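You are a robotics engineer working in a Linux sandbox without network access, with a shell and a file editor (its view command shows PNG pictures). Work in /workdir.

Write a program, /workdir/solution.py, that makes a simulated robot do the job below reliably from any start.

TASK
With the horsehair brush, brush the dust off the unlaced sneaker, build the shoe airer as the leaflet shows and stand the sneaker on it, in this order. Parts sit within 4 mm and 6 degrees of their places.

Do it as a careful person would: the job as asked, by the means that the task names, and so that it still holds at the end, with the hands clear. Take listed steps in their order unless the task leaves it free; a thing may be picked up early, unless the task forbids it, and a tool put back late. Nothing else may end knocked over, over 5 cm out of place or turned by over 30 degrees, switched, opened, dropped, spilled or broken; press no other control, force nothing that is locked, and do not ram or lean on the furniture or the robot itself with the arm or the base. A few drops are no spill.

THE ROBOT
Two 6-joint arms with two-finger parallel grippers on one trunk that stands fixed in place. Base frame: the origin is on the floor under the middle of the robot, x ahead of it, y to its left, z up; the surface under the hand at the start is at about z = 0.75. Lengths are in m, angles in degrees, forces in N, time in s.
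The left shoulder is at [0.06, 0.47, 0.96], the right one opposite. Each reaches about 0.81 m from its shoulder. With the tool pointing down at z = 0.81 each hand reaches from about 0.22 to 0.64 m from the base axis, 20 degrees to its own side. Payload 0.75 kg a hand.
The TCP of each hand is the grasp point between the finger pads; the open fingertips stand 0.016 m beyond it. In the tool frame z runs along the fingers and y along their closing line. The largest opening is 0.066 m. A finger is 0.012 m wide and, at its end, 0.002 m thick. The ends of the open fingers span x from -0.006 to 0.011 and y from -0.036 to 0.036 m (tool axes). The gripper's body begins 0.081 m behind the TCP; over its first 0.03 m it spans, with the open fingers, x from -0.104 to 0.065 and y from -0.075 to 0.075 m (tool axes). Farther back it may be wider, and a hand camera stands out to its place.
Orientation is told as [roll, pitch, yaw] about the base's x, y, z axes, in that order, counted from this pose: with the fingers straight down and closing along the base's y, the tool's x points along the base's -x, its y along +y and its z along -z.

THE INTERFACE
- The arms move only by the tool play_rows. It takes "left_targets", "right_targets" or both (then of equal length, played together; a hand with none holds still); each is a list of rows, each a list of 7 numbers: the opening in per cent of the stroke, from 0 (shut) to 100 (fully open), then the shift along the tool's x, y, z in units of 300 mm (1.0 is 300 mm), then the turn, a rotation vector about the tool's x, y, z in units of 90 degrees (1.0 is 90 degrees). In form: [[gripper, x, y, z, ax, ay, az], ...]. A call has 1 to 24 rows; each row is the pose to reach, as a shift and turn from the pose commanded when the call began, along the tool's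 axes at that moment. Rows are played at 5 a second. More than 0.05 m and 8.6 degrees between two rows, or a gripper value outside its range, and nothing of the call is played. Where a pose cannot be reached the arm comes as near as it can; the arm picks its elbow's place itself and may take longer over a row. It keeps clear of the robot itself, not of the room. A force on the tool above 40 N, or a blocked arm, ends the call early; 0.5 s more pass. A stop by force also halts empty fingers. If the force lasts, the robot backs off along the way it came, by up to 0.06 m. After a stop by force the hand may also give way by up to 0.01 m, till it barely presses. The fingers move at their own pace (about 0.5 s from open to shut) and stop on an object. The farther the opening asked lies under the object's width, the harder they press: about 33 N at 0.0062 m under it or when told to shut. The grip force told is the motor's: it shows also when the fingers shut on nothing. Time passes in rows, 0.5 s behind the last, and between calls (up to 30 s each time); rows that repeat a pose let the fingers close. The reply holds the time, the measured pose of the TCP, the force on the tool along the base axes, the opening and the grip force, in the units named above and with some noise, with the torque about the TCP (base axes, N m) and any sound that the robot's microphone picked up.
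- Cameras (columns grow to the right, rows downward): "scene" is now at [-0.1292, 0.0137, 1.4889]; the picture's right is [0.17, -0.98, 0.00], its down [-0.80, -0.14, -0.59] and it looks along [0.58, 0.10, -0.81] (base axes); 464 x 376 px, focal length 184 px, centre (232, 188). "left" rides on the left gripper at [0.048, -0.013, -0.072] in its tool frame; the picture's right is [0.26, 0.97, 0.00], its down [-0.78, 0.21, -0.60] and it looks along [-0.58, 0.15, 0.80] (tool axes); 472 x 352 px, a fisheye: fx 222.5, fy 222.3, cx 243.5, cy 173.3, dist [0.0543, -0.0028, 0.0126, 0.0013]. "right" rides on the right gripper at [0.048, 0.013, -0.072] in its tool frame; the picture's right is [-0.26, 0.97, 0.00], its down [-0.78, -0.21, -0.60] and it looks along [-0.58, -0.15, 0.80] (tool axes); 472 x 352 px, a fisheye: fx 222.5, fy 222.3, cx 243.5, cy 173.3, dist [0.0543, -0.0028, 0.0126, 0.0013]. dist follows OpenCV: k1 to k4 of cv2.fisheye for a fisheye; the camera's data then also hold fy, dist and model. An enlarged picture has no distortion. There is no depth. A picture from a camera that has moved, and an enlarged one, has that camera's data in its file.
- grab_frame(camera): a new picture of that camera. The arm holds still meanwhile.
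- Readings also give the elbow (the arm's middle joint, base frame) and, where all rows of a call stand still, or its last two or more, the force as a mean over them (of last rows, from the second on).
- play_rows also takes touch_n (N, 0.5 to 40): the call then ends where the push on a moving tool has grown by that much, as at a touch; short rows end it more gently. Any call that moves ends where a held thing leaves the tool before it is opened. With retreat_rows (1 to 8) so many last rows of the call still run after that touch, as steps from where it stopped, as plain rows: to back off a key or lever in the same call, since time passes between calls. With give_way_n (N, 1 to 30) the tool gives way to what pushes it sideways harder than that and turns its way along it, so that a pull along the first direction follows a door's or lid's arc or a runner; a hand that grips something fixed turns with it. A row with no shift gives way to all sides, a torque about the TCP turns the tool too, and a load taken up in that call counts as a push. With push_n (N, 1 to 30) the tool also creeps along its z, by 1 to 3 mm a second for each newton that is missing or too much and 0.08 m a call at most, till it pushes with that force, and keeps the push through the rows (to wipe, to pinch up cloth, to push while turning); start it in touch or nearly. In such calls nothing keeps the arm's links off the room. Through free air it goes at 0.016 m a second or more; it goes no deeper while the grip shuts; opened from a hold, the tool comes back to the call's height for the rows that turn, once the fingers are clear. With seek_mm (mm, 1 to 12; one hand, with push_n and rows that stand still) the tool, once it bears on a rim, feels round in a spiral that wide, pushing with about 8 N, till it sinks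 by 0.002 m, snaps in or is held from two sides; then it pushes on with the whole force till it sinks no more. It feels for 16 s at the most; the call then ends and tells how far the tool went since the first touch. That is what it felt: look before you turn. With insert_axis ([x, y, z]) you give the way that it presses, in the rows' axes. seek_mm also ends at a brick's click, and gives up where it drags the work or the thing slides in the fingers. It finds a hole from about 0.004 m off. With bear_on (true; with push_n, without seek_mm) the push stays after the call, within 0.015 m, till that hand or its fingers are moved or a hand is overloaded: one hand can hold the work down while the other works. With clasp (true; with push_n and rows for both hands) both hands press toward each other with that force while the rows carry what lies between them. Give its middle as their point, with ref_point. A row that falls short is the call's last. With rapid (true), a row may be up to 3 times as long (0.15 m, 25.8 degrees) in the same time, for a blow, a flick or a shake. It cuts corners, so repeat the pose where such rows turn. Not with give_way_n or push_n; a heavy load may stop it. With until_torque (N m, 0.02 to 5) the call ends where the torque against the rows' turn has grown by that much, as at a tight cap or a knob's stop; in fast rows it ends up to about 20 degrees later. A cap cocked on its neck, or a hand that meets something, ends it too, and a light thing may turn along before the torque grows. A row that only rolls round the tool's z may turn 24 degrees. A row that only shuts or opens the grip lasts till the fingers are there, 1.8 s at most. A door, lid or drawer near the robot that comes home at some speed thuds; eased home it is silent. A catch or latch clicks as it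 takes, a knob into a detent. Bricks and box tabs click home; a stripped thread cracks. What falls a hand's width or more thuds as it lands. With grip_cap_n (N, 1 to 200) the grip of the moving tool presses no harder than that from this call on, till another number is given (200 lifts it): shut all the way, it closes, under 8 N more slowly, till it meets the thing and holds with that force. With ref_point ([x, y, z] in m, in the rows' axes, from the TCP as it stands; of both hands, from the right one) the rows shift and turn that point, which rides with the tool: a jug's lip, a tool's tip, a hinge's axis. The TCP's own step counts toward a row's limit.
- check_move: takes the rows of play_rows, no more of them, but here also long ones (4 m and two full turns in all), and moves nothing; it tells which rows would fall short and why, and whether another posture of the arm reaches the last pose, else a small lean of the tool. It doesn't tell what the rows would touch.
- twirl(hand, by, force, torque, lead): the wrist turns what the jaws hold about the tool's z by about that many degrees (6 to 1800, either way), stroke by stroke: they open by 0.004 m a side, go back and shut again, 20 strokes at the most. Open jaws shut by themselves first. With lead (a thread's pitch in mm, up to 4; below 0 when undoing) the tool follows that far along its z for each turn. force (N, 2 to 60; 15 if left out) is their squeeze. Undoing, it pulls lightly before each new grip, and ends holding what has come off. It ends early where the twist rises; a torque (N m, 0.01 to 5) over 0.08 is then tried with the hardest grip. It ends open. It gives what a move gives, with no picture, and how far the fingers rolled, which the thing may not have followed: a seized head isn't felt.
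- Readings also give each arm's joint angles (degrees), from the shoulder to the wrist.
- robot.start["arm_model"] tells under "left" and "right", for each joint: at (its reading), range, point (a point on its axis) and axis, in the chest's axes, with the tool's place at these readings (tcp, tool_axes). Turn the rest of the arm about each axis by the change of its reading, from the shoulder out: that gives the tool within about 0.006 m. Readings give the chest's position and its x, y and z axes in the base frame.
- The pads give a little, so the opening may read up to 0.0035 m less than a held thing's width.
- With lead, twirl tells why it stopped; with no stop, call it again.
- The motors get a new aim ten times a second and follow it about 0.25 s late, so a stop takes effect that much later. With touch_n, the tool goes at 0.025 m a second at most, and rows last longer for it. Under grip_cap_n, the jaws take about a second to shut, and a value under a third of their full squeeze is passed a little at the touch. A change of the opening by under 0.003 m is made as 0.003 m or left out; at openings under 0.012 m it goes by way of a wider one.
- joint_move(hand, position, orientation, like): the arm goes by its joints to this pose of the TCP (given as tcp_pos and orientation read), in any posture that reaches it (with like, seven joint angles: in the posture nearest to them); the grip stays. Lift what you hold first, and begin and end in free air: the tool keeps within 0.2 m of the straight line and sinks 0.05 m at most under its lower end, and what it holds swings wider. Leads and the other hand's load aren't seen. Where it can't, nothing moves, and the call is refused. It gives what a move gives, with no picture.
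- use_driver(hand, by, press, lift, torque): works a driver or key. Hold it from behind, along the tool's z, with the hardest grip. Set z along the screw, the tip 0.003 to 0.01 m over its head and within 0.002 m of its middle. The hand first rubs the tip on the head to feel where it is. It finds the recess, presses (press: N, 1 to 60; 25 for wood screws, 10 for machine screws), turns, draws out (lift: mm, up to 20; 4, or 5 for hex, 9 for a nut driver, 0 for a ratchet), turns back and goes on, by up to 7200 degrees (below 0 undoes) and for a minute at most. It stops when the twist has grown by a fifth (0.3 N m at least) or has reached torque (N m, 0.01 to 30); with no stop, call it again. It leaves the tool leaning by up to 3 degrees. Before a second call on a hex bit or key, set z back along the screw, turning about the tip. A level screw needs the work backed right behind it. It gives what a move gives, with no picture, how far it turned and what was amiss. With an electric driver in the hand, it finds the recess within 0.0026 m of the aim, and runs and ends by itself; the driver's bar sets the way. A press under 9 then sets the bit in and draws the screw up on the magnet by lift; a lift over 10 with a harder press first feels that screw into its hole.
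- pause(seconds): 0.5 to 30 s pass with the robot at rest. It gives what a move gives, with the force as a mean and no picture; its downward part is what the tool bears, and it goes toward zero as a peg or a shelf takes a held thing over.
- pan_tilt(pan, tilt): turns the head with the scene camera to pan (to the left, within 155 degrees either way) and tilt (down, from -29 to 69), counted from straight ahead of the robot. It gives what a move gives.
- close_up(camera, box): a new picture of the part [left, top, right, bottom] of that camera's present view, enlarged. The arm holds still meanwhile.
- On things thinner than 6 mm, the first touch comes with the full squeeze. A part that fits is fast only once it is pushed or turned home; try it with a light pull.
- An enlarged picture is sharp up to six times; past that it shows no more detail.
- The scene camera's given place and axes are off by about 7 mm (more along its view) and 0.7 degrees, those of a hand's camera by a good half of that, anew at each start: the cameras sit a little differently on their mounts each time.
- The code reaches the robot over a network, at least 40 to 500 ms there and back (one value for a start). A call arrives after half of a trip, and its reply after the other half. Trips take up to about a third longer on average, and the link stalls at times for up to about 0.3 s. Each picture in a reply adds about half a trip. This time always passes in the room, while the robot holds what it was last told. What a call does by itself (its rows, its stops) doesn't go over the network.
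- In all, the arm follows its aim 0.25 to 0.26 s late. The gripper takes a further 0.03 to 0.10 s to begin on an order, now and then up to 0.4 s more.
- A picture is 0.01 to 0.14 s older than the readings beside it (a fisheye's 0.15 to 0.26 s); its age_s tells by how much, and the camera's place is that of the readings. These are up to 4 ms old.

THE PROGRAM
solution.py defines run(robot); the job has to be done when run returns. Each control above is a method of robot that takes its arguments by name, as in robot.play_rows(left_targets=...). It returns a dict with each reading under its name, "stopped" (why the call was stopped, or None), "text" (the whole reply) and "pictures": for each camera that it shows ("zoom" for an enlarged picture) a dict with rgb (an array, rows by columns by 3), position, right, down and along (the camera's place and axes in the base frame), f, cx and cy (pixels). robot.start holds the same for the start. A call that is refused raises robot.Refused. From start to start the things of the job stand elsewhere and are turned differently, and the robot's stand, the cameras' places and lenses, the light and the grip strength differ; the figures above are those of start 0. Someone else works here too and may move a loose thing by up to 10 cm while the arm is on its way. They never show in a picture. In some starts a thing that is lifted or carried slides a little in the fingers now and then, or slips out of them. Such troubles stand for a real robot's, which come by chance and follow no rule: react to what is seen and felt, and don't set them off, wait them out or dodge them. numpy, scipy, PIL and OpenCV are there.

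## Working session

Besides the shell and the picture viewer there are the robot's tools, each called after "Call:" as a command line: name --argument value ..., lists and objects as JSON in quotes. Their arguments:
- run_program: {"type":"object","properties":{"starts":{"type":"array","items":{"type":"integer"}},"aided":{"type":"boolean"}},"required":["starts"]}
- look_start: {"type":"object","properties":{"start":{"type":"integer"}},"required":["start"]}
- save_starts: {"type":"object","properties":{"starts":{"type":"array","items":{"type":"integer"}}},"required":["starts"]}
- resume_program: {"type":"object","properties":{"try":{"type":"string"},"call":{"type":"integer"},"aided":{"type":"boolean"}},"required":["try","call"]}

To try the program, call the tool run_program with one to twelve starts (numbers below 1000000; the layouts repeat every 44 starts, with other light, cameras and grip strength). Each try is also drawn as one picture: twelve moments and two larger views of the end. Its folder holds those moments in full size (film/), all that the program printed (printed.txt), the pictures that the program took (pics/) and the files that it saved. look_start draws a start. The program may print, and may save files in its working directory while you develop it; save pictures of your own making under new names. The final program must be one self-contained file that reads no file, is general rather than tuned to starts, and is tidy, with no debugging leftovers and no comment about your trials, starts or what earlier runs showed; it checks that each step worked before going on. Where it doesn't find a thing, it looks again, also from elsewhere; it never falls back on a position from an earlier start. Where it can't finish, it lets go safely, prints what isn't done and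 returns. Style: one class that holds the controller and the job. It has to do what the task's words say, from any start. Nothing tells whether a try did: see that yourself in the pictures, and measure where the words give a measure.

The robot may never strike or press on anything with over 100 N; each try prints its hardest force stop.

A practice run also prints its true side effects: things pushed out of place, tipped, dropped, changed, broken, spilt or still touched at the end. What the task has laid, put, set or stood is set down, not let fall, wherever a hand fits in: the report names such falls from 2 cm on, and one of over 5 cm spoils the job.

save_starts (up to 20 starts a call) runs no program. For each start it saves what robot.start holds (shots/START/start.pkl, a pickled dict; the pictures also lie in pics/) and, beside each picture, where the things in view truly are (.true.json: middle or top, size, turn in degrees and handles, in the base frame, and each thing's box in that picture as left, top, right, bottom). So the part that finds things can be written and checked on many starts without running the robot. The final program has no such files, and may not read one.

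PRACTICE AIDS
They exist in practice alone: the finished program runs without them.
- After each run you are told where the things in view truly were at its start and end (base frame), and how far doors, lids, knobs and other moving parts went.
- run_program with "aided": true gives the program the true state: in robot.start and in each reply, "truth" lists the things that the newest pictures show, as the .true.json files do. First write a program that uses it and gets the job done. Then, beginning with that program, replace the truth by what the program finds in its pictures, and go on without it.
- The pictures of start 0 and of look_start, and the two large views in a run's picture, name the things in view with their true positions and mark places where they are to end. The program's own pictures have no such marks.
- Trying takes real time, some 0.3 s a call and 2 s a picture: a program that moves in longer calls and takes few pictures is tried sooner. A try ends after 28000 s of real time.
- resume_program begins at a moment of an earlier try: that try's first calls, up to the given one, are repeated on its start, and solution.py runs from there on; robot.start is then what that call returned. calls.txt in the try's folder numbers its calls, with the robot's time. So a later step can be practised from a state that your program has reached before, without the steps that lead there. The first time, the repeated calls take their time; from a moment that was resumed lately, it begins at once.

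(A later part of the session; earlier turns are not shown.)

```bash
cd /workdir && cat src/d_fit.py src/e_arm.py
```

```text
# ---------------------------------------------------------------- pictures and model fitting

HUES = np.float32([[0.5, 3, 1.5], [0.5, -3, 1.5], [0.5, 0, -3]])  # weighs hue over brightness


def make_view(picture, camera, own=()):
    """A picture with its lens, its camera's frame, its gradients and things only it shows."""
    rgb = np.asarray(picture['rgb'], np.float32)
    soft = cv2.GaussianBlur(rgb, (0, 0), 0.7)
    return Record(camera=camera, own=list(own), rgb=rgb, f=picture['f'], dist=picture.get('dist'),
                  focal=np.array([picture['f'], picture.get('fy', picture['f'])]),
                  centre=np.array([picture['cx'], picture['cy']]) - 0.5,
                  slopes=[cv2.Sobel(soft, -1, k, 1 - k, ksize=3, scale=1 / 8) for k in (1, 0)],
                  level=cv2.GaussianBlur(rgb.mean(2), (0, 0), 2) + 25)


def camera_pose(picture):
    return pose(picture['position'], nearest_axes([picture[k] for k in ('right', 'down', 'along')]))


def project(view, points):
    """Pixels of points in the base frame, and whether the picture covers them."""
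    local = apply(inverse(world(view.camera)), points)
    radius = norm(local[..., :2]) + 1e-12
    angle = np.arctan2(radius, local[..., 2])
    if view.dist is None:
        out = np.tan(np.minimum(angle, 1.3))
    else:
        out = angle * np.polyval([*view.dist[::-1], 1], np.minimum(angle, 1.3) ** 2)
    pixels = local[..., :2] * (out / radius)[..., None] * view.focal + view.centre
    size = np.array(view.rgb.shape[1::-1])
    return pixels, (angle < 1.08) & ((pixels > 2) & (pixels < size - 3)).all(-1)


def sample(image, pixels):
    return cv2.remap(image, pixels.astype(np.float32), None, cv2.INTER_LINEAR,
                     borderMode=cv2.BORDER_REPLICATE)


def cast(origin, rays, things):
    """Distance, index of the thing and face normal where each ray first meets a thing."""
    depth, index = np.full(len(rays), np.inf), np.full(len(rays), -1)
    normals = np.zeros((len(rays), 3))
    for k, thing in enumerate(things):
        at, planes = world(thing), thing.shape.planes
        start, ways = apply(inverse(at), origin), rays @ at[:3, :3]
        ends = (thing.shape.bounds - start)[:, None] / (ways + 1e-12)
        near = np.flatnonzero(ends.min(0).max(1) < np.minimum(ends.max(0).min(1), depth))
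        rate = (ways[near] @ planes[..., :3].reshape(-1, 3).T).reshape(len(near), len(planes), 6)
        rate[rate == 0] = 1e-12
        length = (planes[..., 3] - planes[..., :3] @ start) / rate
        entry = np.where(rate < 0, length, -np.inf)
        first = entry.max(2)
        leave = np.where(rate > 0, length, np.inf).min(2)
        first[(first > leave) | (first < 0)] = np.inf
        rows, best = np.arange(len(near)), first.argmin(1)
        face = planes[best, entry[rows, best].argmax(1), :3]
        hit = first[rows, best] < depth[near]
        depth[near[hit]], index[near[hit]] = first[rows, best][hit], k
        normals[near[hit]] = face[hit] @ at[:3, :3].T
    return depth, index, normals


def tones(things, index, normals):
    """The colours to expect where rays have met things; not a number where that isn't known."""
    colours = np.array([thing.shape.colour or (np.nan,) * 3 for thing in things] + [(np.nan,) * 3])
    return colours[index] * (0.7 + 0.3 * normals[..., 2:])


def visible_edges(view, things, wanted):
    """The edge points of the wanted things that a view shows, with the contrast to expect."""
    eye, things = world(view.camera)[:3, 3], things + view.own
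    ranks = np.array([wanted.index(thing) if thing in wanted else -1 for thing in things] + [-1])
    found = [np.zeros((0, 10))]
    for thing, rank in zip(things, ranks):
        if rank >= 0:
            at, shape = world(thing), thing.shape
            points, tangents = apply(at, shape.points), shape.tangents @ at[:3, :3].T
            spacing = shape.pitch * view.f * norm(np.cross(unit(points - eye), tangents))
            share = np.minimum(1, spacing / norm(points - eye) / 5)
            keep = project(view, points)[1] & (np.arange(len(points)) * 0.618034 % 1 < share)
            swell = (shape.points * shape.swell) @ at[:3, :3].T
            found.append(np.c_[points, tangents, swell, np.full(len(points), rank)][keep])
    points, tangents, swell, owner = np.split(np.vstack(found), [3, 6, 9], axis=1)
    owner = owner[:, 0].astype(int)
    away = norm(points - eye)
    aside = unit(np.cross(points - eye, tangents)) * (away / view.f)[:, None]
    depth, index, normals = (a.reshape(2, len(points), *a.shape[1:]) for a in cast(
        eye, unit(np.vstack([points - 1.3 * aside, points + 1.3 * aside]) - eye), things))
    tone = tones(things, index, normals)
    flat = (index[0] == index[1]) & ((normals[0] * normals[1]).sum(1) > 0.9)
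    side, rows = (ranks[index[1]] == owner).astype(int), np.arange(len(points))
    keep = (depth.min(0) > away * (1 - 6 / view.f) - MM) & (ranks[index[side, rows]] == owner) & ~flat
    contrast = (tone[1] - tone[0]) / (tone.mean((0, 2))[:, None] + 25)
    # A shadow can turn a somewhat brighter ground into a darker one: there only the hue counts.
    ratio, grey = tone[side, rows].sum(1) / tone[1 - side, rows].sum(1), unit(tone.sum(0))
    shaded = (index[0] != index[1]) & (normals[1 - side, rows, 2] > 0.98) & (abs(ratio - 0.75) < 0.25)
    contrast = np.nan_to_num(contrast - grey * (shaded * (contrast * grey).sum(1))[:, None])
    return Record(points=points[keep], tangents=tangents[keep], aside=aside[keep],
                  owner=owner[keep], contrast=contrast[keep], side=side[keep],
                  tone=tone[side, rows][keep], swell=swell[keep])


def edge_peaks(view, pixels, normals, contrast, glossy, span):
    """Offsets and strengths of the four best colour steps across each model edge. At a glossy
    thing the step may also go the other way."""
    offsets = np.arange(-span, span + 1.0)
    line = pixels[:, None] + offsets[:, None] * normals[:, None]
    along = normals[:, None, ::-1] * (1, -1)
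    slope = sum(sample(image, line + k * along) * normals[:, axis, None, None]
                for axis, image in enumerate(view.slopes) for k in (-1.5, 0, 1.5)) / 3
    signed = (norm(contrast) > 0.2)[:, None]
    answer = np.where(signed, (slope * unit(contrast)[:, None]).sum(2), norm(slope))
    answer[glossy] = np.maximum(answer, 0.7 * norm(slope))[glossy]
    before, here, after = answer[:, :-2], answer[:, 1:-1], answer[:, 2:]
    strength = np.maximum(here, 0) / sample(view.level, line)[:, 1:-1]
    strength *= (here >= before) & (here > after)
    place = offsets[1:-1] + (after - before) / (2 * np.maximum(2 * here - before - after, 1e-6))
    best = np.argsort(-strength * np.exp(-(offsets[1:-1] / span) ** 2), axis=1)[:, :4]
    strength = np.take_along_axis(strength, best, 1)
    expected = np.where(signed, 0.03 + 0.04 * norm(contrast)[:, None], 0.06)
    return (np.take_along_axis(place, best, 1).clip(-span, span),
            strength ** 2 / (strength ** 2 + expected ** 2), signed[:, 0])


def linearise(views, things, wanted, free, doubt):
    """Edge offsets in all views, and how they change with the free frames' parameters and with
    the size of each wanted thing."""
    parts = []
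    for view in views:
        edges = visible_edges(view, things, wanted)
        if not len(edges.points):
            continue
        pixels = project(view, edges.points)[0]
        rate = np.stack([project(view, edges.points + 1e-5 * axis)[0] - pixels
                         for axis in np.eye(3)], 2) / 1e-5
        normals = unit(np.einsum('nik,nk->ni', rate, edges.tangents))[:, ::-1] * (1, -1)
        pull = np.einsum('ni,nik->nk', normals, rate)
        sign = np.sign((pull * edges.aside).sum(1))[:, None]
        normals, pull = normals * sign, pull * sign
        columns = []
        for node, scale in free:
            at = world(node)
            moves = np.array([hangs_on(thing, node) for thing in wanted], float)[edges.owner]
            moves -= hangs_on(view.camera, node)
            lever = np.cross(edges.points - at[:3, 3], pull)
            columns.append(np.c_[pull @ at[:3, :3], lever @ at[:3, :3]] @ scale * moves[:, None])
        columns.append((pull * edges.swell).sum(1)[:, None] * np.eye(len(wanted))[edges.owner])
        slope = np.hstack(columns)
        span = int(np.clip(2.5 * doubt * np.percentile(norm(slope), 90), 5, 60))
        glossy = np.array([thing.shape.glossy for thing in wanted])[edges.owner]
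        peaks = edge_peaks(view, pixels, normals, edges.contrast, glossy, span)
        parts.append((slope, *peaks, edges.owner))
    return [np.concatenate(column) for column in zip(*parts)]


def fit(views, things, wanted, free, tries=1):
    """Move the free frames, each given as (frame, spread), till the models meet the pictures.

    Several guesses are drawn from the spreads and annealed side by side. The result tells for
    each wanted thing how many clear edge points it should show and how many of them were met, and
    what doubt is left.
    """
    homes = [node.at for node, _ in free]
    cuts = np.cumsum([scale.shape[1] for _, scale in free])
    state = np.zeros(cuts[-1])
    result = Record(met=np.zeros(len(wanted)), count=np.zeros(len(wanted)), support=0)
    for doubt, count in ((1.0, tries), (0.1, 1), (0.0, 1)):
        measured = linearise(views, things, wanted, free, doubt)
        if not measured:
            return result
        slope, places, strengths, signed, owner = measured
        slope = slope[:, slope.any(0) | (np.arange(slope.shape[1]) < cuts[-1])]
        state = np.pad(state[:cuts[-1]], (0, slope.shape[1] - cuts[-1]))
        identity, weight = np.eye(len(state)), np.where(signed, 0.3, 0.15)
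        steps = np.random.default_rng(0).normal(size=(count, len(state)))
        steps[0] = 0
        widest = np.clip(doubt * np.median(norm(slope)) * (0.3 if count > 1 else 0.7), 1.2, 8)
        for width in np.geomspace(widest, 0.8, 10 if doubt else 5):
            errors = places - (steps @ slope.T)[..., None]
            belief = strengths * np.exp(-0.5 * (errors / width) ** 2)
            total = belief.sum(2) + 0.1
            normal = (slope.T * (weight * (1 - 0.1 / total))[:, None]) @ slope / width ** 2
            force = (weight * (belief * errors).sum(2) / total) @ slope / width ** 2
            steps += np.linalg.solve(normal + identity, (force - state - steps)[..., None])[..., 0]
        scores = np.log(total / 0.1) @ weight - 0.5 * norm(state + steps) ** 2
        best = scores.argmax()
        state += steps[best]
        for (node, scale), home, part in zip(free, homes, np.split(state, cuts)):
            node.at = home @ moved(np.eye(4), scale @ part)
    met = (strengths * (np.abs(errors[best]) < 1.3)).max(1) > 0.3
    result.met, result.count = (np.bincount(owner, a, len(wanted)) for a in (met & signed, signed))
    rates = slope[:, :2].T ** 2 * signed
    spare = 2 * rates.max()
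    result.support = ((rates @ met + spare) / (rates.sum(1) + spare + 1e-9)).min()
    left = np.linalg.inv(normal[best] + identity)
    result.doubt = [scale @ left[end - scale.shape[1]:end, end - scale.shape[1]:end] @ scale.T
                    for (_, scale), end in zip(free, cuts)]
    return result


def search(view, things, thing, extent, grain, yaws, count):
    """The likeliest poses of a thing that stands within an extent of where it is put, with scores.

    The picture is mapped onto level planes. There the colours and the steps in colour that the
    model should show at its edges are compared, for each place and each turn.
    """
    home, eye = thing.at, world(view.camera)[:3, 3]
    centre, size = home[:3, 3], np.round(np.array(extent) / grain).astype(int)
    border = round((norm(thing.shape.corners).max() + 0.04) / grain)
    cells = np.stack(np.meshgrid(*(np.arange(-n - border, n + border + 1) for n in size), [0],
                                 indexing='ij'), -1)[:, :, 0] * grain
    soft = cv2.GaussianBlur(view.rgb, (0, 0), 0.5 * grain * view.f / norm(centre - eye))
    levels = centre + np.arange(0.008, 0.14, 0.016)[:, None] * (0, 0, 1)
    planes = [np.log(sample(soft, project(view, level + cells)[0]) + 25) for level in levels]
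    rays = unit(levels[0] + cells[::7, ::7].reshape(-1, 3) - eye)
    expected = np.log(tones(things, *cast(eye, rays, things)[1:]) + 25)
    light = np.nanmedian(planes[0][::7, ::7].reshape(-1, 3) - expected, axis=0)
    scores = np.zeros((len(yaws), *2 * size + 1), np.float32)
    for score, yaw in zip(scores, yaws):
        thing.at = pose(centre, spin(z=yaw)[:3, :3] @ home[:3, :3])
        edges = visible_edges(view, things, thing.parts)
        for k in np.linspace(0, len(edges.side) - 1, 80 if len(edges.side) else 0).astype(int):
            level = np.abs(levels[:, 2] - edges.points[k, 2]).argmin()
            rays = edges.points[k] + np.outer((0, 1), edges.aside[k]) - eye
            spot, beside = (eye - centre + rays * (levels[level] - eye)[2] / rays[:, 2:])[:, :2] / grain
            starts = np.round(spot + border + np.outer((-1.5, 1.5), unit(beside - spot))).astype(int)
            seen = [planes[level][a:a + len(score), b:b + score.shape[1]] for a, b in starts]
            weights = np.float32(edges.contrast[k] / (0.04 + 0.3 * norm(edges.contrast[k]) ** 2))
            wrong = (seen[edges.side[k]] - np.float32(light + np.log(edges.tone[k] + 25))) @ HUES
            score += np.clip((seen[1] - seen[0]) @ weights, -0.5, 1) + np.maximum(1 - norm(wrong), -0.5)
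    thing.at, places = home, []
    for _ in range(count):
        k, row, column = np.unravel_index(scores.argmax(), scores.shape)
        x, y = (np.array([row, column]) - size) * grain
        places.append((scores.max() / 160, pose(centre + (x, y, 0), spin(z=yaws[k])[:3, :3] @ home[:3, :3])))
        near = np.abs(np.sin((np.array(yaws) - yaws[k]) * DEG)) < 0.4
        scores[near, max(row - 8, 0):row + 9, max(column - 8, 0):column + 9] = -np.inf
    return places


# ---------------------------------------------------------------- arms

JOINTS = [0, 1, 3, 4, 5, 6]  # the model's third joint is fixed
DOWN = spin(y=180)
STROKE = 66 * MM
REACH = 0.597  # shoulder to wrist, short of a straight elbow
FRICTION = np.array([0.12, 0.72, 0.36, 0.15, 0.22, 0.12]) * DEG  # how far a joint trails its aim
SAG = np.array([0, 3.2, 1.0, 0, 0, 0]) * DEG  # per metre of lever
# What the readings may be off by: joint offsets, bending per metre of lever, a part that changes
# with the posture, and the place of the base.
ERRORS = np.r_[np.array([1, 1, 1, 2, 2, 2]) * DEG, [1.5 * DEG] * 6,
               [1.2 * MM] * 3, [0.35 * DEG] * 3, [8 * MM] * 3]
PASSING = slice(12, 18)
WRIST_FLIP = np.array([0, 0, 0, 1, 0, 1]) * math.pi


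def reading(reply, name):
    return pose(reply[name + '_tcp_pos']) @ spin(*reply[name + '_orientation']) @ DOWN


def make_arm(start, name):
    """An arm's joint axes from the robot's own description, its body and its state."""
    model = start['arm_model'][name]
    chest = pose(start['chest position'], np.array(start['chest axes']).T)
    rows = {key: np.array(model[key], float)[JOINTS] for key in ('at', 'range', 'point', 'axis')}
    tool, home = frame(reading(start, name)), rows['at'] * DEG
    mount = inverse(tool.at) @ camera_pose(start['pictures'][name])
    arm = Record(name=name, home=home, limits=rows['range'] * DEG,
                 home_tool=chest @ pose(model['tcp'], nearest_axes(model['tool_axes'])),
                 points=apply(chest, rows['point']), axes=unit(rows['axis'] @ chest[:3, :3].T),
                 tool=tool, mount=mount, camera=frame(mount, tool), pod=frame(None, tool, CAMERA_POD),
                 fingers=[frame(None, tool, shape) for shape in FINGERS], forearm=frame(shape=FOREARM),
                 joints=home, aim=home, trail=np.zeros(6),
                 errors=np.zeros(len(ERRORS)), doubt=np.diag(ERRORS ** 2),
                 opening=STROKE, width=STROKE, held=None, hold=frame(None, tool), origin=None)
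    arm.body = arm.fingers + [frame(None, *pair) for pair in zip(arm.fingers, KNUCKLES)]
    arm.body += [frame(None, tool, PALM), arm.forearm]
    return arm


def forward(arm, joints):
    """The tool's pose as the motors tell it, its Jacobian and the places of the joints."""
    axes, place, points, ways = np.eye(3), np.zeros(3), [], []
    for point, axis, angle in zip(arm.points, arm.axes, joints - arm.home):
        points.append(axes @ point + place)
        ways.append(axes @ axis)
        axes = axes @ turn(axis * angle)
        place = points[-1] - axes @ point
    tool, points, ways = pose(place, axes) @ arm.home_tool, np.array(points), np.array(ways)
    return tool, np.vstack([np.cross(ways, tool[:3, 3] - points).T, ways.T]), points


def error_rates(jacobian):
    """How the tool's pose changes with each of the ERRORS."""
    return np.hstack([jacobian, jacobian * jacobian[2], np.eye(6), np.eye(6, 3)])


def true_forward(arm, joints):
    """The same with the errors that the pictures have shown."""
    tool, jacobian, points = forward(arm, joints + arm.errors[:6])
    return moved(tool, error_rates(jacobian)[:, 6:] @ arm.errors[6:]), jacobian, points


def solve(model, arm, target, joints):
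    """Joint angles near the given ones at which a model of the arm meets the target, or None."""
    for _ in range(20):
        tool, jacobian, _ = model(arm, joints)
        error = gap(tool, target)
        if np.abs(error).max() < 2e-5:
            return joints
        step = np.linalg.solve(jacobian.T @ jacobian + 1e-6 * np.eye(6), jacobian.T @ error)
        joints = joints + step * min(1, 0.5 / np.abs(step).max())
    return None


def wrist_of(arm, tool):
    """Where the wrist is, seen from the shoulder."""
    return apply(tool @ inverse(arm.home_tool), arm.points[4]) - arm.points[1]


def stretch(arm, tool):
    """How far the wrist is from the shoulder; the readings' errors shift it a little."""
    return norm(wrist_of(arm, tool) - arm.errors[-3:])


def within_reach(arm, tool):
    return 0.2 < stretch(arm, tool) < REACH + 3 * MM


def joints_for(arm, target):
    """The elbow-up posture for a pose of the tool, or None if it is out of reach."""
    if not within_reach(arm, target):
        return None
    joints = arm.home.copy()
    then, now = (complex(*wrist_of(arm, tool)[:2]) for tool in (arm.home_tool, target))
    joints[0] += np.angle(now / then) * arm.axes[0, 2]
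    tool, jacobian, _ = forward(arm, joints)
    joints[5] += turn_of(target @ inverse(tool)) @ jacobian[3:, 5]
    joints = solve(true_forward, arm, target, joints)
    if joints is not None and math.sin(joints[4]) < 0:
        joints = solve(true_forward, arm, target, joints * (1, 1, 1, 1, -1, 1) + WRIST_FLIP)
    if joints is None:
        return None
    joints = (joints + math.pi) % math.tau - math.pi
    inside = np.minimum(joints - arm.limits[:, 0], arm.limits[:, 1] - joints).min() > 5 * DEG
    return joints if inside and joints[4] > 12 * DEG else None


def effort(arm, joints):
    """A cost for a posture: far from the present one, with a straight wrist or a straight elbow."""
    reach = stretch(arm, true_forward(arm, joints)[0])
    return np.abs(joints - arm.joints).max() / 3 + 0.7 / math.sin(joints[4]) + max(0, reach - 0.55) / 0.03


def drawn_in(arm, target):
    """The pose moved level toward the shoulder, as far as it lies out of reach."""
    wrist = wrist_of(arm, target) - arm.errors[-3:]
    excess = norm(wrist[:2]) - math.sqrt(max(REACH ** 2 - wrist[2] ** 2, 0.05))
    return shift(*-max(excess, 0) * unit(wrist[:2])) @ target


def path_through(arm, joints, corners, pace):
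    """Postures, a row apart, along straight lines through poses; None if one is out of reach."""
    path = [joints]
    for corner in corners:
        first, last = path[-1], joints_for(arm, corner)
        if last is None:
            return None
        start = true_forward(arm, first)[0]
        step, swing = gap(start, corner), np.abs(last - first).max()
        count = math.ceil(max(norm(step[:3]) / pace, norm(step[3:]) / 0.12, swing / 0.12, 1))
        for share in np.arange(1, count) / count:
            target, guess = moved(start, step * share), first + (last - first) * share
            if swing > math.pi / 2:
                target[:3, :3] = true_forward(arm, guess)[0][:3, :3]
            path.append(solve(true_forward, arm, drawn_in(arm, target), guess))
            if path[-1] is None or np.abs(path[-1] - path[-2]).max() > 0.4:
                return None
        path.append(last)
    return path[1:]


def set_body(arm, joints, width):
    """Put the arm's frames in a posture."""
    arm.tool.at, jacobian, points = true_forward(arm, joints)
    for finger, side in zip(arm.fingers, (1, -1)):
        finger.at = shift(y=side * width / 2)
    back, across = unit(points[2] - points[4]), jacobian[3:, 2]
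    arm.forearm.at = pose(points[4], nearest_axes([back, across, np.cross(back, across)]))


def set_joints(arm, told):
    """Follow a reading of the tool's pose; what was learned about the last posture fades."""
    joints = solve(forward, arm, told, arm.joints)
    keep = np.ones(len(ERRORS))
    keep[PASSING] = math.exp(-norm(joints - arm.joints) / 0.6 - 0.01)
    arm.errors *= keep
    arm.doubt = arm.doubt * np.outer(keep, keep) + np.diag(ERRORS ** 2 * (1 - keep ** 2))
    arm.joints = joints
    set_body(arm, joints, arm.width)


def tool_rates(arm):
    """The error rates along the tool's own axes."""
    tool, jacobian, _ = true_forward(arm, arm.joints)
    return np.kron(np.eye(2), tool[:3, :3].T) @ error_rates(jacobian)


def learn(arm, doubt_left):
    """Kalman update of the arm's errors, after a fit has moved its tool frame."""
    step = gap(np.eye(4), inverse(true_forward(arm, arm.joints)[0]) @ arm.tool.at)
    rates = tool_rates(arm)
    before = rates @ arm.doubt @ rates.T
    gain = arm.doubt @ rates.T @ np.linalg.inv(before)
    arm.errors += gain @ step
    arm.doubt -= gain @ (before - doubt_left) @ gain.T


def lead(arm, joints, trail):
    """How far the motors' aim has to be ahead of the joints, for friction and weight."""
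    return FRICTION * trail + SAG * forward(arm, joints)[1][2]
```

```bash
cd /workdir && cat src/f_kinds.py src/g_control.py src/h_see.py
```

```text
# ---------------------------------------------------------------- how the things are found and held

TABLE_TOP, BOARD_TOP = 0.75, 0.756
FINGERTIP = shift(4.2 * MM, 0, 17.9 * MM)


def leaning(shape, height, angles):
    """A thing rolled onto an edge, as a slanting hand takes or leaves it; each pose with a cost."""
    poses = [shift(z=height * MM) @ spin(x=angle) @ shift(z=-height * MM) for angle in angles]
    return [((angle / 10) ** 2, shift(z=-apply(at, shape.corners)[:, 2].min()) @ at)
            for angle, at in zip(angles, poses)]


def grasps_along(site, offsets, tilts, leans, flips=(0, 0)):
    """Tool poses that close across a site's x axis with the fingertips at it. Each has a cost;
    flips gives that of having the hand's camera behind the fingers and ahead of them."""
    return [Record(key=object(), leans=leans, cost=abs(offset) / 40 + (tilt / 25) ** 2 + flips[flip],
                   at=site @ shift(offset * MM, 0, 5 * MM * math.sin(abs(tilt) * DEG))
                   @ spin(y=tilt) @ spin(z=180 * flip) @ DOWN @ inverse(FINGERTIP))
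            for offset, tilt, flip in itertools.product(offsets, tilts, (0, 1))]


# A search goes by grain and yaws; sharpness is the share of the edges that a good fit meets. The
# fingers are open by gape round a thing and by width on it, and reach down its sides by depth.
# play: how it may shift in them. slack: how far from its place it may end.
FIXTURE_KIND = dict(sharpness=0.9, grain=4 * MM, yaws=range(-45, 46, 5))
PART_KIND = dict(play=spread([1.5, 0.2, 1], [0.5, 2, 0.4]), slack=4 * MM)
SIDE_KIND = dict(PART_KIND, sharpness=0.85, grain=3 * MM, yaws=range(0, 360, 4),
                 gape=26 * MM, width=8 * MM, depth=35 * MM,
                 grasps=grasps_along(shift(z=34 * MM) @ spin(z=90), (-15, 0), range(-30, 31, 10),
                                     leaning(SIDE, 0, [0])))
SLAT_KIND = dict(PART_KIND, sharpness=0.92, grain=2 * MM, yaws=range(0, 180, 4),
                 gape=27 * MM, width=15 * MM, depth=12 * MM,
                 grasps=grasps_along(shift(z=3.5 * MM), range(-26, 27, 13), range(-40, 41, 10),
                                     leaning(SLAT, 9, (0, -10, 10))))
HEEL_STOP_KIND = dict(SLAT_KIND, sharpness=0.85, gape=38 * MM, depth=22 * MM,
                      grasps=grasps_along(shift(z=20 * MM), range(-26, 27, 13), range(-40, 41, 10),
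                                          leaning(HEEL_STOP, 28, (0, -15, 15, -24, 24, -30, 30))))
BRUSH_LEANS = leaning(BRUSH[1], 32, (0, -8, 8, -16, 16, -22, 22))
BRUSH_KIND = dict(PART_KIND, sharpness=0.8, grain=3 * MM, yaws=range(0, 180, 8), slack=8 * MM,
                  gape=58 * MM, width=39 * MM, depth=21 * MM,
                  grasps=grasps_along(shift(z=21 * MM), range(-24, 25, 12), range(-50, 51, 10),
                                      BRUSH_LEANS))
BRUSHING_GRASPS = [grasp for grasp in BRUSH_KIND['grasps'] if grasp.cost < 2]
# The sneaker is pinched by the wall beside the ankle, on its right (-1) or its left side (1).
PINCHES = {side: grasps_along(shift(-66 * MM, side * 37.5 * MM, 62 * MM) @ spin(z=4 * side), [0],
                              (-20, -10), leaning(SNEAKER[0], 76, np.arange(0, 21, 5) * -side),
                              (1 - side, 1 + side)) for side in (-1, 1)}
SNEAKER_KIND = dict(PART_KIND, sharpness=0.58, grain=4 * MM, yaws=range(0, 360, 8), slack=9 * MM,
                    gape=34 * MM, width=7 * MM, depth=30 * MM, grasps=PINCHES[-1] + PINCHES[1],
                    play=spread([1.5, 0.3, 1.2], [3, 3, 2]))


# ---------------------------------------------------------------- places

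def tipped(y, z, angle):
    """A side with its high end tipped down, from that end's shift in millimetres."""
    return shift(0, (y - 124.8) * MM, z * MM) @ spin(x=angle) @ shift(y=124.8 * MM)


# The ways into a place, as poses seen from it. A side is hardly shorter than its slot: one end
# goes in first and slides up to the slot's end, then the other end comes down.
LAY_DOWN = [shift(z=12 * MM), shift(z=-4 * MM)]
DROP_IN = [shift(z=z * MM) for z in (21, 14, 14, -2.5)]
SLIDE_IN = [tipped(*step) for step in ((5, 23, 3), (5, 17, 3), (5, 7, 3), (-2, 7, 3), (-2, 7, 3),
                                       (-2, 7, 3), (-2, 6, 0), (0, -2.5, 0))]


def make_place(at, parent, entry=LAY_DOWN, cost=0):
    return frame(at, parent, entry=entry, cost=cost)


def sits(thing, places, share=1):
    return any(misplaced(thing, world(place)).max() < share * thing.slack for place in places)


# ---------------------------------------------------------------- the dusty part of the sneaker

def upper_at(along, up):
    """Points on the sneaker's upper. along counts the stations from the heel by the right side
    round the toe; up is 0 at the sole, 1 at half height, 2 at the top and 3 on the middle line."""
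    rings = SNEAKER_RINGS[1:] * MM
    loop = np.concatenate([rings[..., [0, 1, 3]], rings[:, ::-1, [0, 2, 3]]], 1)
    grid = np.concatenate([loop, (loop[-1:] + loop[-1:, ::-1]) / 2 + (0, 0, 2 * MM)])
    return np.stack([ndimage.map_coordinates(grid[..., k], np.broadcast_arrays(up, along), order=1,
                                             mode='grid-wrap') for k in range(3)], -1)


def make_patch(side, along, up):
    """A part of the upper: a zigzag over it, the normals on that, its axes and spots to watch."""
    along = np.array(along) if side < 0 else 23 - np.array(along[::-1])
    outline = upper_at(np.linspace(*along, 9), np.linspace(*up, 9)[:, None])
    height, length = (norm(np.diff(outline, axis=k)).sum(k).max() for k in (0, 1))
    steps = (20 * MM, 7 * MM) if length > height else (7 * MM, 20 * MM)
    grid = np.array(np.meshgrid(np.linspace(*along, round(length / steps[0]) + 1),
                                np.linspace(*up, round(height / steps[1]) + 1)))
    grid = grid if length > height else grid.swapaxes(1, 2)
    grid[:, 1::2] = grid[:, 1::2, ::-1]
    u, v = grid.reshape(2, -1)
    ahead, above = upper_at(u + 0.6, v) - upper_at(u - 0.6, v), upper_at(u, v + 0.2) - upper_at(u, v - 0.2)
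    normals = unit(np.cross(ahead, above))
    out = unit(normals.mean(0))
    level = unit(np.cross(np.cross(out, ahead.mean(0)), out))
    return Record(key=object(), side=side, gain=0, points=upper_at(u, v), normals=normals,
                  axes=np.array([level, np.cross(out, level), out]).T,
                  spots=outline[1:-1, 1:-1].reshape(-1, 3))


def make_patches():
    """Heel, quarter, wall, front wall, shoulder, vamp, toe wall and toe, on either side."""
    return [make_patch(side, along, up) for side in (-1, 1) for along, up in (
        ((-1.0, 1.2), (0.25, 1.8)), ((1.0, 3.2), (0.25, 1.8)), ((2.8, 5.4), (0.25, 1.75)),
        ((4.8, 7.8), (0.25, 1.1)), ((4.8, 8.0), (1.0, 1.6)), ((7.8, 9.8), (1.4, 2.8)),
        ((7.3, 9.6), (0.3, 1.4)), ((9.0, 12.0), (0.35, 1.7)))]


def brush_poses(patch):
    """Poses of the brush, each with a cost, that put one corner of its bristles at the origin."""
    for roll, pitch, flip in itertools.product((-25, 20), (-18, 18), (0, 180)):
        at = pose(axes=patch.axes) @ spin(roll, pitch) @ spin(z=flip)
        corner = min(BRUSH[1].corners, key=lambda corner: apply(at, corner) @ patch.axes[:, 2])
        yield 2 * (1 - at[2, 2]), at @ shift(*-corner)


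# ---------------------------------------------------------------- the controller and the job

PARKED = {'left': shift(0.28, 0.66, 1.08) @ spin(z=40) @ DOWN,
          'right': shift(0.33, -0.55, 1.13) @ spin(z=-40) @ DOWN}
ON_TABLE = spread([3, 3, 0], [0, 0, 2])
STAND_OFF = 45 * MM  # of the brush from the sneaker, before and after a rub
HEAD_DOUBT = spread([4, 4, 10], 0.45)
MOUNT_DOUBT = spread([3, 3, 5], 0.3)


class ShoeCare:
    """The controller and the job. A step that goes wrong raises RuntimeError."""

    def __init__(self, robot):
        self.robot = robot
        self.arms = [make_arm(robot.start, name) for name in ('left', 'right')]
        self.head = frame()
        self.board = make_thing('board', BOARD, CLEATS, **FIXTURE_KIND)
        self.foot = make_thing('foot', FOOT, **FIXTURE_KIND)
        self.sides = [make_thing('side', SIDE, **SIDE_KIND) for _ in range(2)]
        self.heel_stop = make_thing('heel stop', HEEL_STOP, **HEEL_STOP_KIND)
        self.slats = [make_thing('slat', SLAT, **SLAT_KIND) for _ in range(5)]
        self.brush = make_thing('brush', *BRUSH, **BRUSH_KIND)
        self.sneaker = make_thing('sneaker', *SNEAKER, **SNEAKER_KIND)
        self.table = frame(shape=TABLE)
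        self.room = [self.table, frame(shape=PLATFORM)]
        self.known = []
        self.patches = make_patches()
        self.dusty = list(self.patches)
        self.pans = itertools.cycle((0, 15, -15))
        self.grasp, self.shunned = None, []
        self.read(robot.start)

    # ------------------------------------------------------------ moving

    def read(self, reply):
        for arm in self.arms:
            arm.width = reply[arm.name + '_gripper_width']
            arm.joints, before = np.array(reply[arm.name + '_joint angles'])[JOINTS] * DEG, arm.joints
            if norm(arm.joints - before) < 1:
                arm.joints = before
            set_joints(arm, reading(reply, arm.name))

    def drive(self, arm, path):
        """Play postures as rows, each with its lead."""
        start, old_trail = arm.joints, arm.trail
        bias = arm.aim - start - lead(arm, start, old_trail)
        place, trail, aims = start, old_trail, []
        for joints in path:
            moves = np.abs(joints - place) > 0.04 * DEG
            place, trail = np.where(moves, joints, place), np.where(moves, np.sign(joints - place), trail)
            if not aims and np.abs(trail - old_trail).max() > 1:
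                aims.append(start + bias + lead(arm, start, trail))
            aims.append(place + bias + lead(arm, place, trail))
        self.play(arm, aims)
        arm.trail = trail

    def play(self, arm, aims):
        """Send the motors' aims as rows that aren't too long, and keep track of what is commanded."""
        chain = [arm.aim]
        for aim in aims:
            step = gap(forward(arm, chain[-1])[0], forward(arm, aim)[0])
            count = 1 + int(max(norm(step[:3]) / 0.047, norm(step[3:]) / 0.14))
            chain += list(np.linspace(chain[-1], aim, count + 1)[1:])
        for first in range(1, len(chain), 24):
            part, start = chain[first:first + 24], arm.joints
            back = inverse(forward(arm, arm.aim)[0])
            steps = [gap(np.eye(4), back @ forward(arm, aim)[0]) for aim in part]
            rows = [[100 * arm.opening / STROKE, *step[:3] / 0.3, *step[3:] / (90 * DEG)]
                    for step in steps]
            reply = self.robot.play_rows(**{arm.name + '_targets': np.array(rows).tolist()})
            self.read(reply)
            if reply['stopped']:
                arm.trail = np.sign(arm.joints - start)
                arm.aim = arm.joints + lead(arm, arm.joints, arm.trail)
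                raise RuntimeError('the %s hand was stopped' % arm.name)
            arm.aim = part[-1]

    def go(self, arm, *corners, pace=8 * MM):
        """Take the tool along straight lines through poses."""
        path = path_through(arm, arm.joints, corners, pace)
        if path is None:
            raise RuntimeError('a pose is out of the %s hand\'s reach' % arm.name)
        self.drive(arm, path)

    def lift(self, arm, height, pace=8 * MM):
        self.go(arm, drawn_in(arm, shift(z=height) @ arm.tool.at), pace=pace)

    def settle(self, arm):
        """Take the lead out of the motors' aim, so that an arm which is to stay doesn't creep on."""
        self.play(arm, [arm.aim - FRICTION * arm.trail])
        arm.trail = np.zeros(6)

    def grip(self, arm, opening, rows=3):
        arm.opening = opening
        self.play(arm, [arm.aim] * rows)

    def clearance(self, arm, joints, width, spared=(), enough=25 * MM):
        """The least gap between an arm, with what it holds, and all else. The fingers and their
        load may come near the spared things."""
        set_body(arm, joints, width)
        load = arm.held.parts if arm.held else []
        moving = arm.body + [arm.pod] + load
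        for other in self.in_sight():
            if other not in moving:
                for part in moving:
                    if not (other in spared and part in arm.fingers + load):
                        enough = distance(part, other, enough)
        set_body(arm, arm.joints, arm.width)
        return enough

    def route(self, arm, target):
        """Postures that lead up, across and down to a pose, as low as is safe; or None."""
        start, width = arm.tool.at, arm.width if arm.held else arm.opening
        lowest, highest = sorted((start[2, 3], target[2, 3]))
        for level in np.arange(min(highest, lowest + 0.06), 1.2, 0.02):
            path = [arm.joints]
            corners = [drawn_in(arm, shift(z=max(level - end[2, 3], 0)) @ end) for end in (start, target)]
            for corner, margin in zip(corners + [target], (-np.inf, 20 * MM, 2 * MM)):
                leg = path_through(arm, path[-1], [corner], 35 * MM)
                if leg is None or any(self.clearance(arm, joints, width) < margin
                                      for joints in leg + path[-1:]):
                    break
                path += leg
            else:
                return path[1:]
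        return None

    def travel(self, arm, target):
        path = self.route(arm, target)
        if path is None:
            raise RuntimeError('no free way for the %s hand' % arm.name)
        self.drive(arm, path)

    def park(self, arm):
        """Take a hand out of the other one's way and out of the scene camera's view."""
        if norm(gap(arm.tool.at, PARKED[arm.name])[:3]) > 0.04:
            self.travel(arm, PARKED[arm.name])

    # ------------------------------------------------------------ looking

    def hand_view(self, arm):
        picture = self.robot.grab_frame(camera=arm.name)['pictures'][arm.name]
        set_joints(arm, camera_pose(picture) @ inverse(arm.mount))
        return make_view(picture, arm.camera)

    def head_view(self, points):
        """The scene camera's enlarged picture of some points."""
        pixels = project(self.overview, points)[0]
        size = np.array(self.overview.rgb.shape[1::-1])
        half = size * np.clip((np.ptp(pixels, axis=0) / size).max(), 1 / 6, 0.99) / 2
        middle = np.clip((pixels.min(0) + pixels.max(0)) / 2, half, size - half)
        reply = self.robot.close_up(camera='scene', box=np.r_[middle - half, middle + half].tolist())
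        return make_view(reply['pictures']['zoom'], self.head)

    def view_of(self, thing, margin=10 * MM):
        corners = apply(world(thing), thing.corners)
        return self.head_view(np.vstack([corners + step for step in block((-1, 1), (-1, 1), (0, 1)) / MM * margin]))

    def in_sight(self):
        return (self.room + [part for thing in self.known for part in thing.parts]
                + [part for arm in self.arms for part in arm.body])

    def measure(self, views, things, loose, arm=None, tries=24, least=0.6):
        """Fit the loose frames, and an arm's tool, to the views. Tells whether enough of each
        thing's edges were met; if not, nothing changes."""
        free = list(loose)
        if arm:
            rates = tool_rates(arm)
            free.append((arm.tool, np.linalg.cholesky(rates @ arm.doubt @ rates.T)))
        homes = [node.at for node, _ in free]
        wanted = [part for other in self.known for part in other.parts] + (arm.fingers if arm else [])
        result = fit(views, self.in_sight(), wanted, free, tries)
        for thing in things:
            own = [part in thing.parts for part in wanted]
            share = result.met[own].sum() / max(result.count[own].sum(), 20)
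            if min(share, result.support + 0.1) < least * thing.sharpness:
                for (node, _), home in zip(free, homes):
                    node.at = home
                return False
        if arm:
            learn(arm, result.doubt[-1])
        return True

    def calibrate_camera(self, arm):
        """Find how the hand's camera sits on its mount, from the fingers at two openings."""
        views = []
        for opening in (STROKE / 3, STROKE):
            self.grip(arm, opening, 5)
            views.append(self.hand_view(arm))
            for part in arm.body[:4]:
                views[-1].own.append(frame(inverse(arm.tool.at) @ world(part), arm.tool, part.shape))
        fingers = views[0].own[:2] + views[1].own[:2]
        fits = []
        for x, y in ((0, 0), (0, 4), (0, -4), (4, 0), (-4, 0)):
            arm.camera.at = arm.mount @ shift(x * MM, y * MM)
            for tries in (64, 1):
                result = fit(views, [self.table], fingers, [(arm.camera, MOUNT_DOUBT)], tries)
            fits.append((result.met.sum() / max(result.count.sum(), 20), arm.camera.at))
        share, arm.camera.at = max(fits, key=lambda pair: pair[0])
        if share < 0.6:
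            raise RuntimeError('the %s camera does not show its fingers' % arm.name)

    def calibrate_arm(self, arm):
        """Learn the errors of an arm's readings from views of the foot in unlike postures."""
        side, seen = math.copysign(1, arm.points[0, 1]), 0
        for roll, pitch, yaw in ((0, 0, 0), (-35, 0, 70), (0, -35, -50), (-15, 15, -20), (-15, -15, 30)):
            target = drawn_in(arm, world(self.foot) @ shift(0, 0, 0.17)
                              @ spin(side * roll, pitch) @ spin(z=side * yaw) @ DOWN)
            if self.route(arm, target):
                self.travel(arm, target)
                seen += self.measure([self.hand_view(arm)], [self.foot], [], arm, tries=96, least=0.75)
            if seen == 3:
                return self.park(arm)
        raise RuntimeError('the %s hand does not see the foot' % arm.name)

    def survey(self):
        """Find the board with the foot and the sides, and with them the scene camera's place."""
        self.read(self.robot.pan_tilt(pan=next(self.pans), tilt=55))
        picture = self.robot.grab_frame(camera='scene')['pictures']['scene']
        self.head.at = camera_pose(picture)
        self.overview = make_view(picture, self.head)
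        self.foot.parent, self.foot.at = None, shift(0.42, 0.05, BOARD_TOP)
        places = search(self.overview, [frame(shape=TABLE), frame(self.foot.at, None, BOARD), self.foot],
                        self.foot, (0.2, 0.35), 5 * MM, range(-12, 13, 4), 3)
        self.known = [self.board, self.foot] + self.sides
        for thing, x, y in zip(self.known[1:], (0, -0.05, 0.05), (0, 0.275, 0.275)):
            thing.parent, thing.at = self.board, shift(x, y)
        for _, self.board.at in places:
            views = [self.head_view(apply(self.board.at, block((-130, 130), (y - 160, y + 160), (0, 50))))
                     for y in (280, 0, -280)]
            loose = [(self.board, spread([8, 8, 0], [0, 0, 1])), (self.head, HEAD_DOUBT)]
            loose += [(thing, spread([1, 1.5, 0], [0, 0, 0.3])) for thing in self.known[1:]]
            if self.measure(views, [self.foot], loose, tries=64):
                self.room[2:] = [frame(None, self.board, KEEP_OUT)]
                return
        self.known = []
        raise RuntimeError('the board with the foot was not found')

    def grounded(self, at, eye):
        """A pose moved along the line of sight onto the table, the board or the foot."""
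        floors = [self.table] + [thing for thing in (self.board, self.foot) if thing in self.known]
        height = 1 - cast(np.r_[at[:2, 3], 1], np.array([[0, 0, -1.0]]), floors)[0][0]
        ray = at[:3, 3] - eye
        return shift(*ray * (height - at[2, 3]) / ray[2]) @ at

    def spot(self, view, group, centre, extent):
        """Search a view for like things that are not known. Those found become known; the others
        are returned."""
        like = group[0]
        probe = make_thing(like.name, *(part.shape for part in like.parts))
        probe.at = shift(*centre[:2], (TABLE_TOP + BOARD_TOP) / 2)
        things, places = self.in_sight() + probe.parts, []
        for score, at in search(view, things, probe, extent, like.grain, like.yaws, 3 + 2 * len(group)):
            probe.at = self.grounded(at, world(view.camera)[:3, 3])
            if not any(overlap(probe, other) for other in self.known):
                for scale, tries in ((2, 32), (1, 1)):
                    result = fit([view], things, probe.parts, [(probe, scale * ON_TABLE)], tries)
                share = result.met.sum() / max(result.count.sum(), 20) / like.sharpness
                if min(share, result.support / like.sharpness) > 0.75:
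                    places.append((share + score, probe.at))
        missing = list(group)
        for _, probe.at in sorted(places, key=lambda place: -place[0]):
            if missing and not any(overlap(probe, other) for other in self.known):
                thing = missing.pop(0)
                flip = like.yaws.stop == 180 and world(thing)[:3, 0] @ probe.at[:3, 0] < 0
                thing.parent, thing.at = None, probe.at @ spin(z=180 * flip)
                self.known.append(thing)
        return missing

    def views_from_hands(self, centre):
        """Pictures of a spot from each empty hand that can get above it."""
        for arm in sorted(self.arms, key=lambda arm: norm(arm.points[1] - centre)):
            target = drawn_in(arm, shift(centre[0] - 0.03, centre[1], TABLE_TOP + 0.22) @ DOWN)
            if not arm.held and norm(target[:2, 3] - centre[:2]) < 0.22 and self.route(arm, target):
                arm.opening = STROKE
                self.travel(arm, target)
                view = self.hand_view(arm)
                self.park(arm)
                yield view

    def find(self, group, centre, extent):
        """Find like things round a centre, else anywhere on and behind the board: with the scene
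        camera, and after that with the hands' cameras."""
        self.known = [thing for thing in self.known if thing not in group]
        tiles = apply(world(self.board), list(itertools.product((0, 0.22), (-0.33, -0.11, 0.11, 0.33), [0])))
        areas = [(centre, extent)] + [(tile, (0.13, 0.13)) for tile in tiles[norm(tiles - centre).argsort()]]
        for by_hand, (middle, extent) in itertools.product((False, True), areas):
            reach = np.array(extent) + np.abs(group[0].shape.corners).max()
            middle = np.r_[middle[:2], TABLE_TOP]
            for view in self.views_from_hands(middle) if by_hand else [
                    self.head_view(middle + block((-1, 1), (-1, 1), (0, 1)) / MM * (*reach, 0.03))]:
                group = self.spot(view, group, middle, extent)
                if not group:
                    return
        raise RuntimeError('the %s was not found' % group[0].name)

    def refresh(self, thing):
        """Measure a thing that no hand holds, and search for it if it isn't where it was."""
        if thing not in self.known or not self.measure([self.view_of(thing)], [thing],
                                                       [(thing, ON_TABLE)], least=0.75):
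            self.find([thing], world(thing)[:3, 3], (0.12, 0.12))
```

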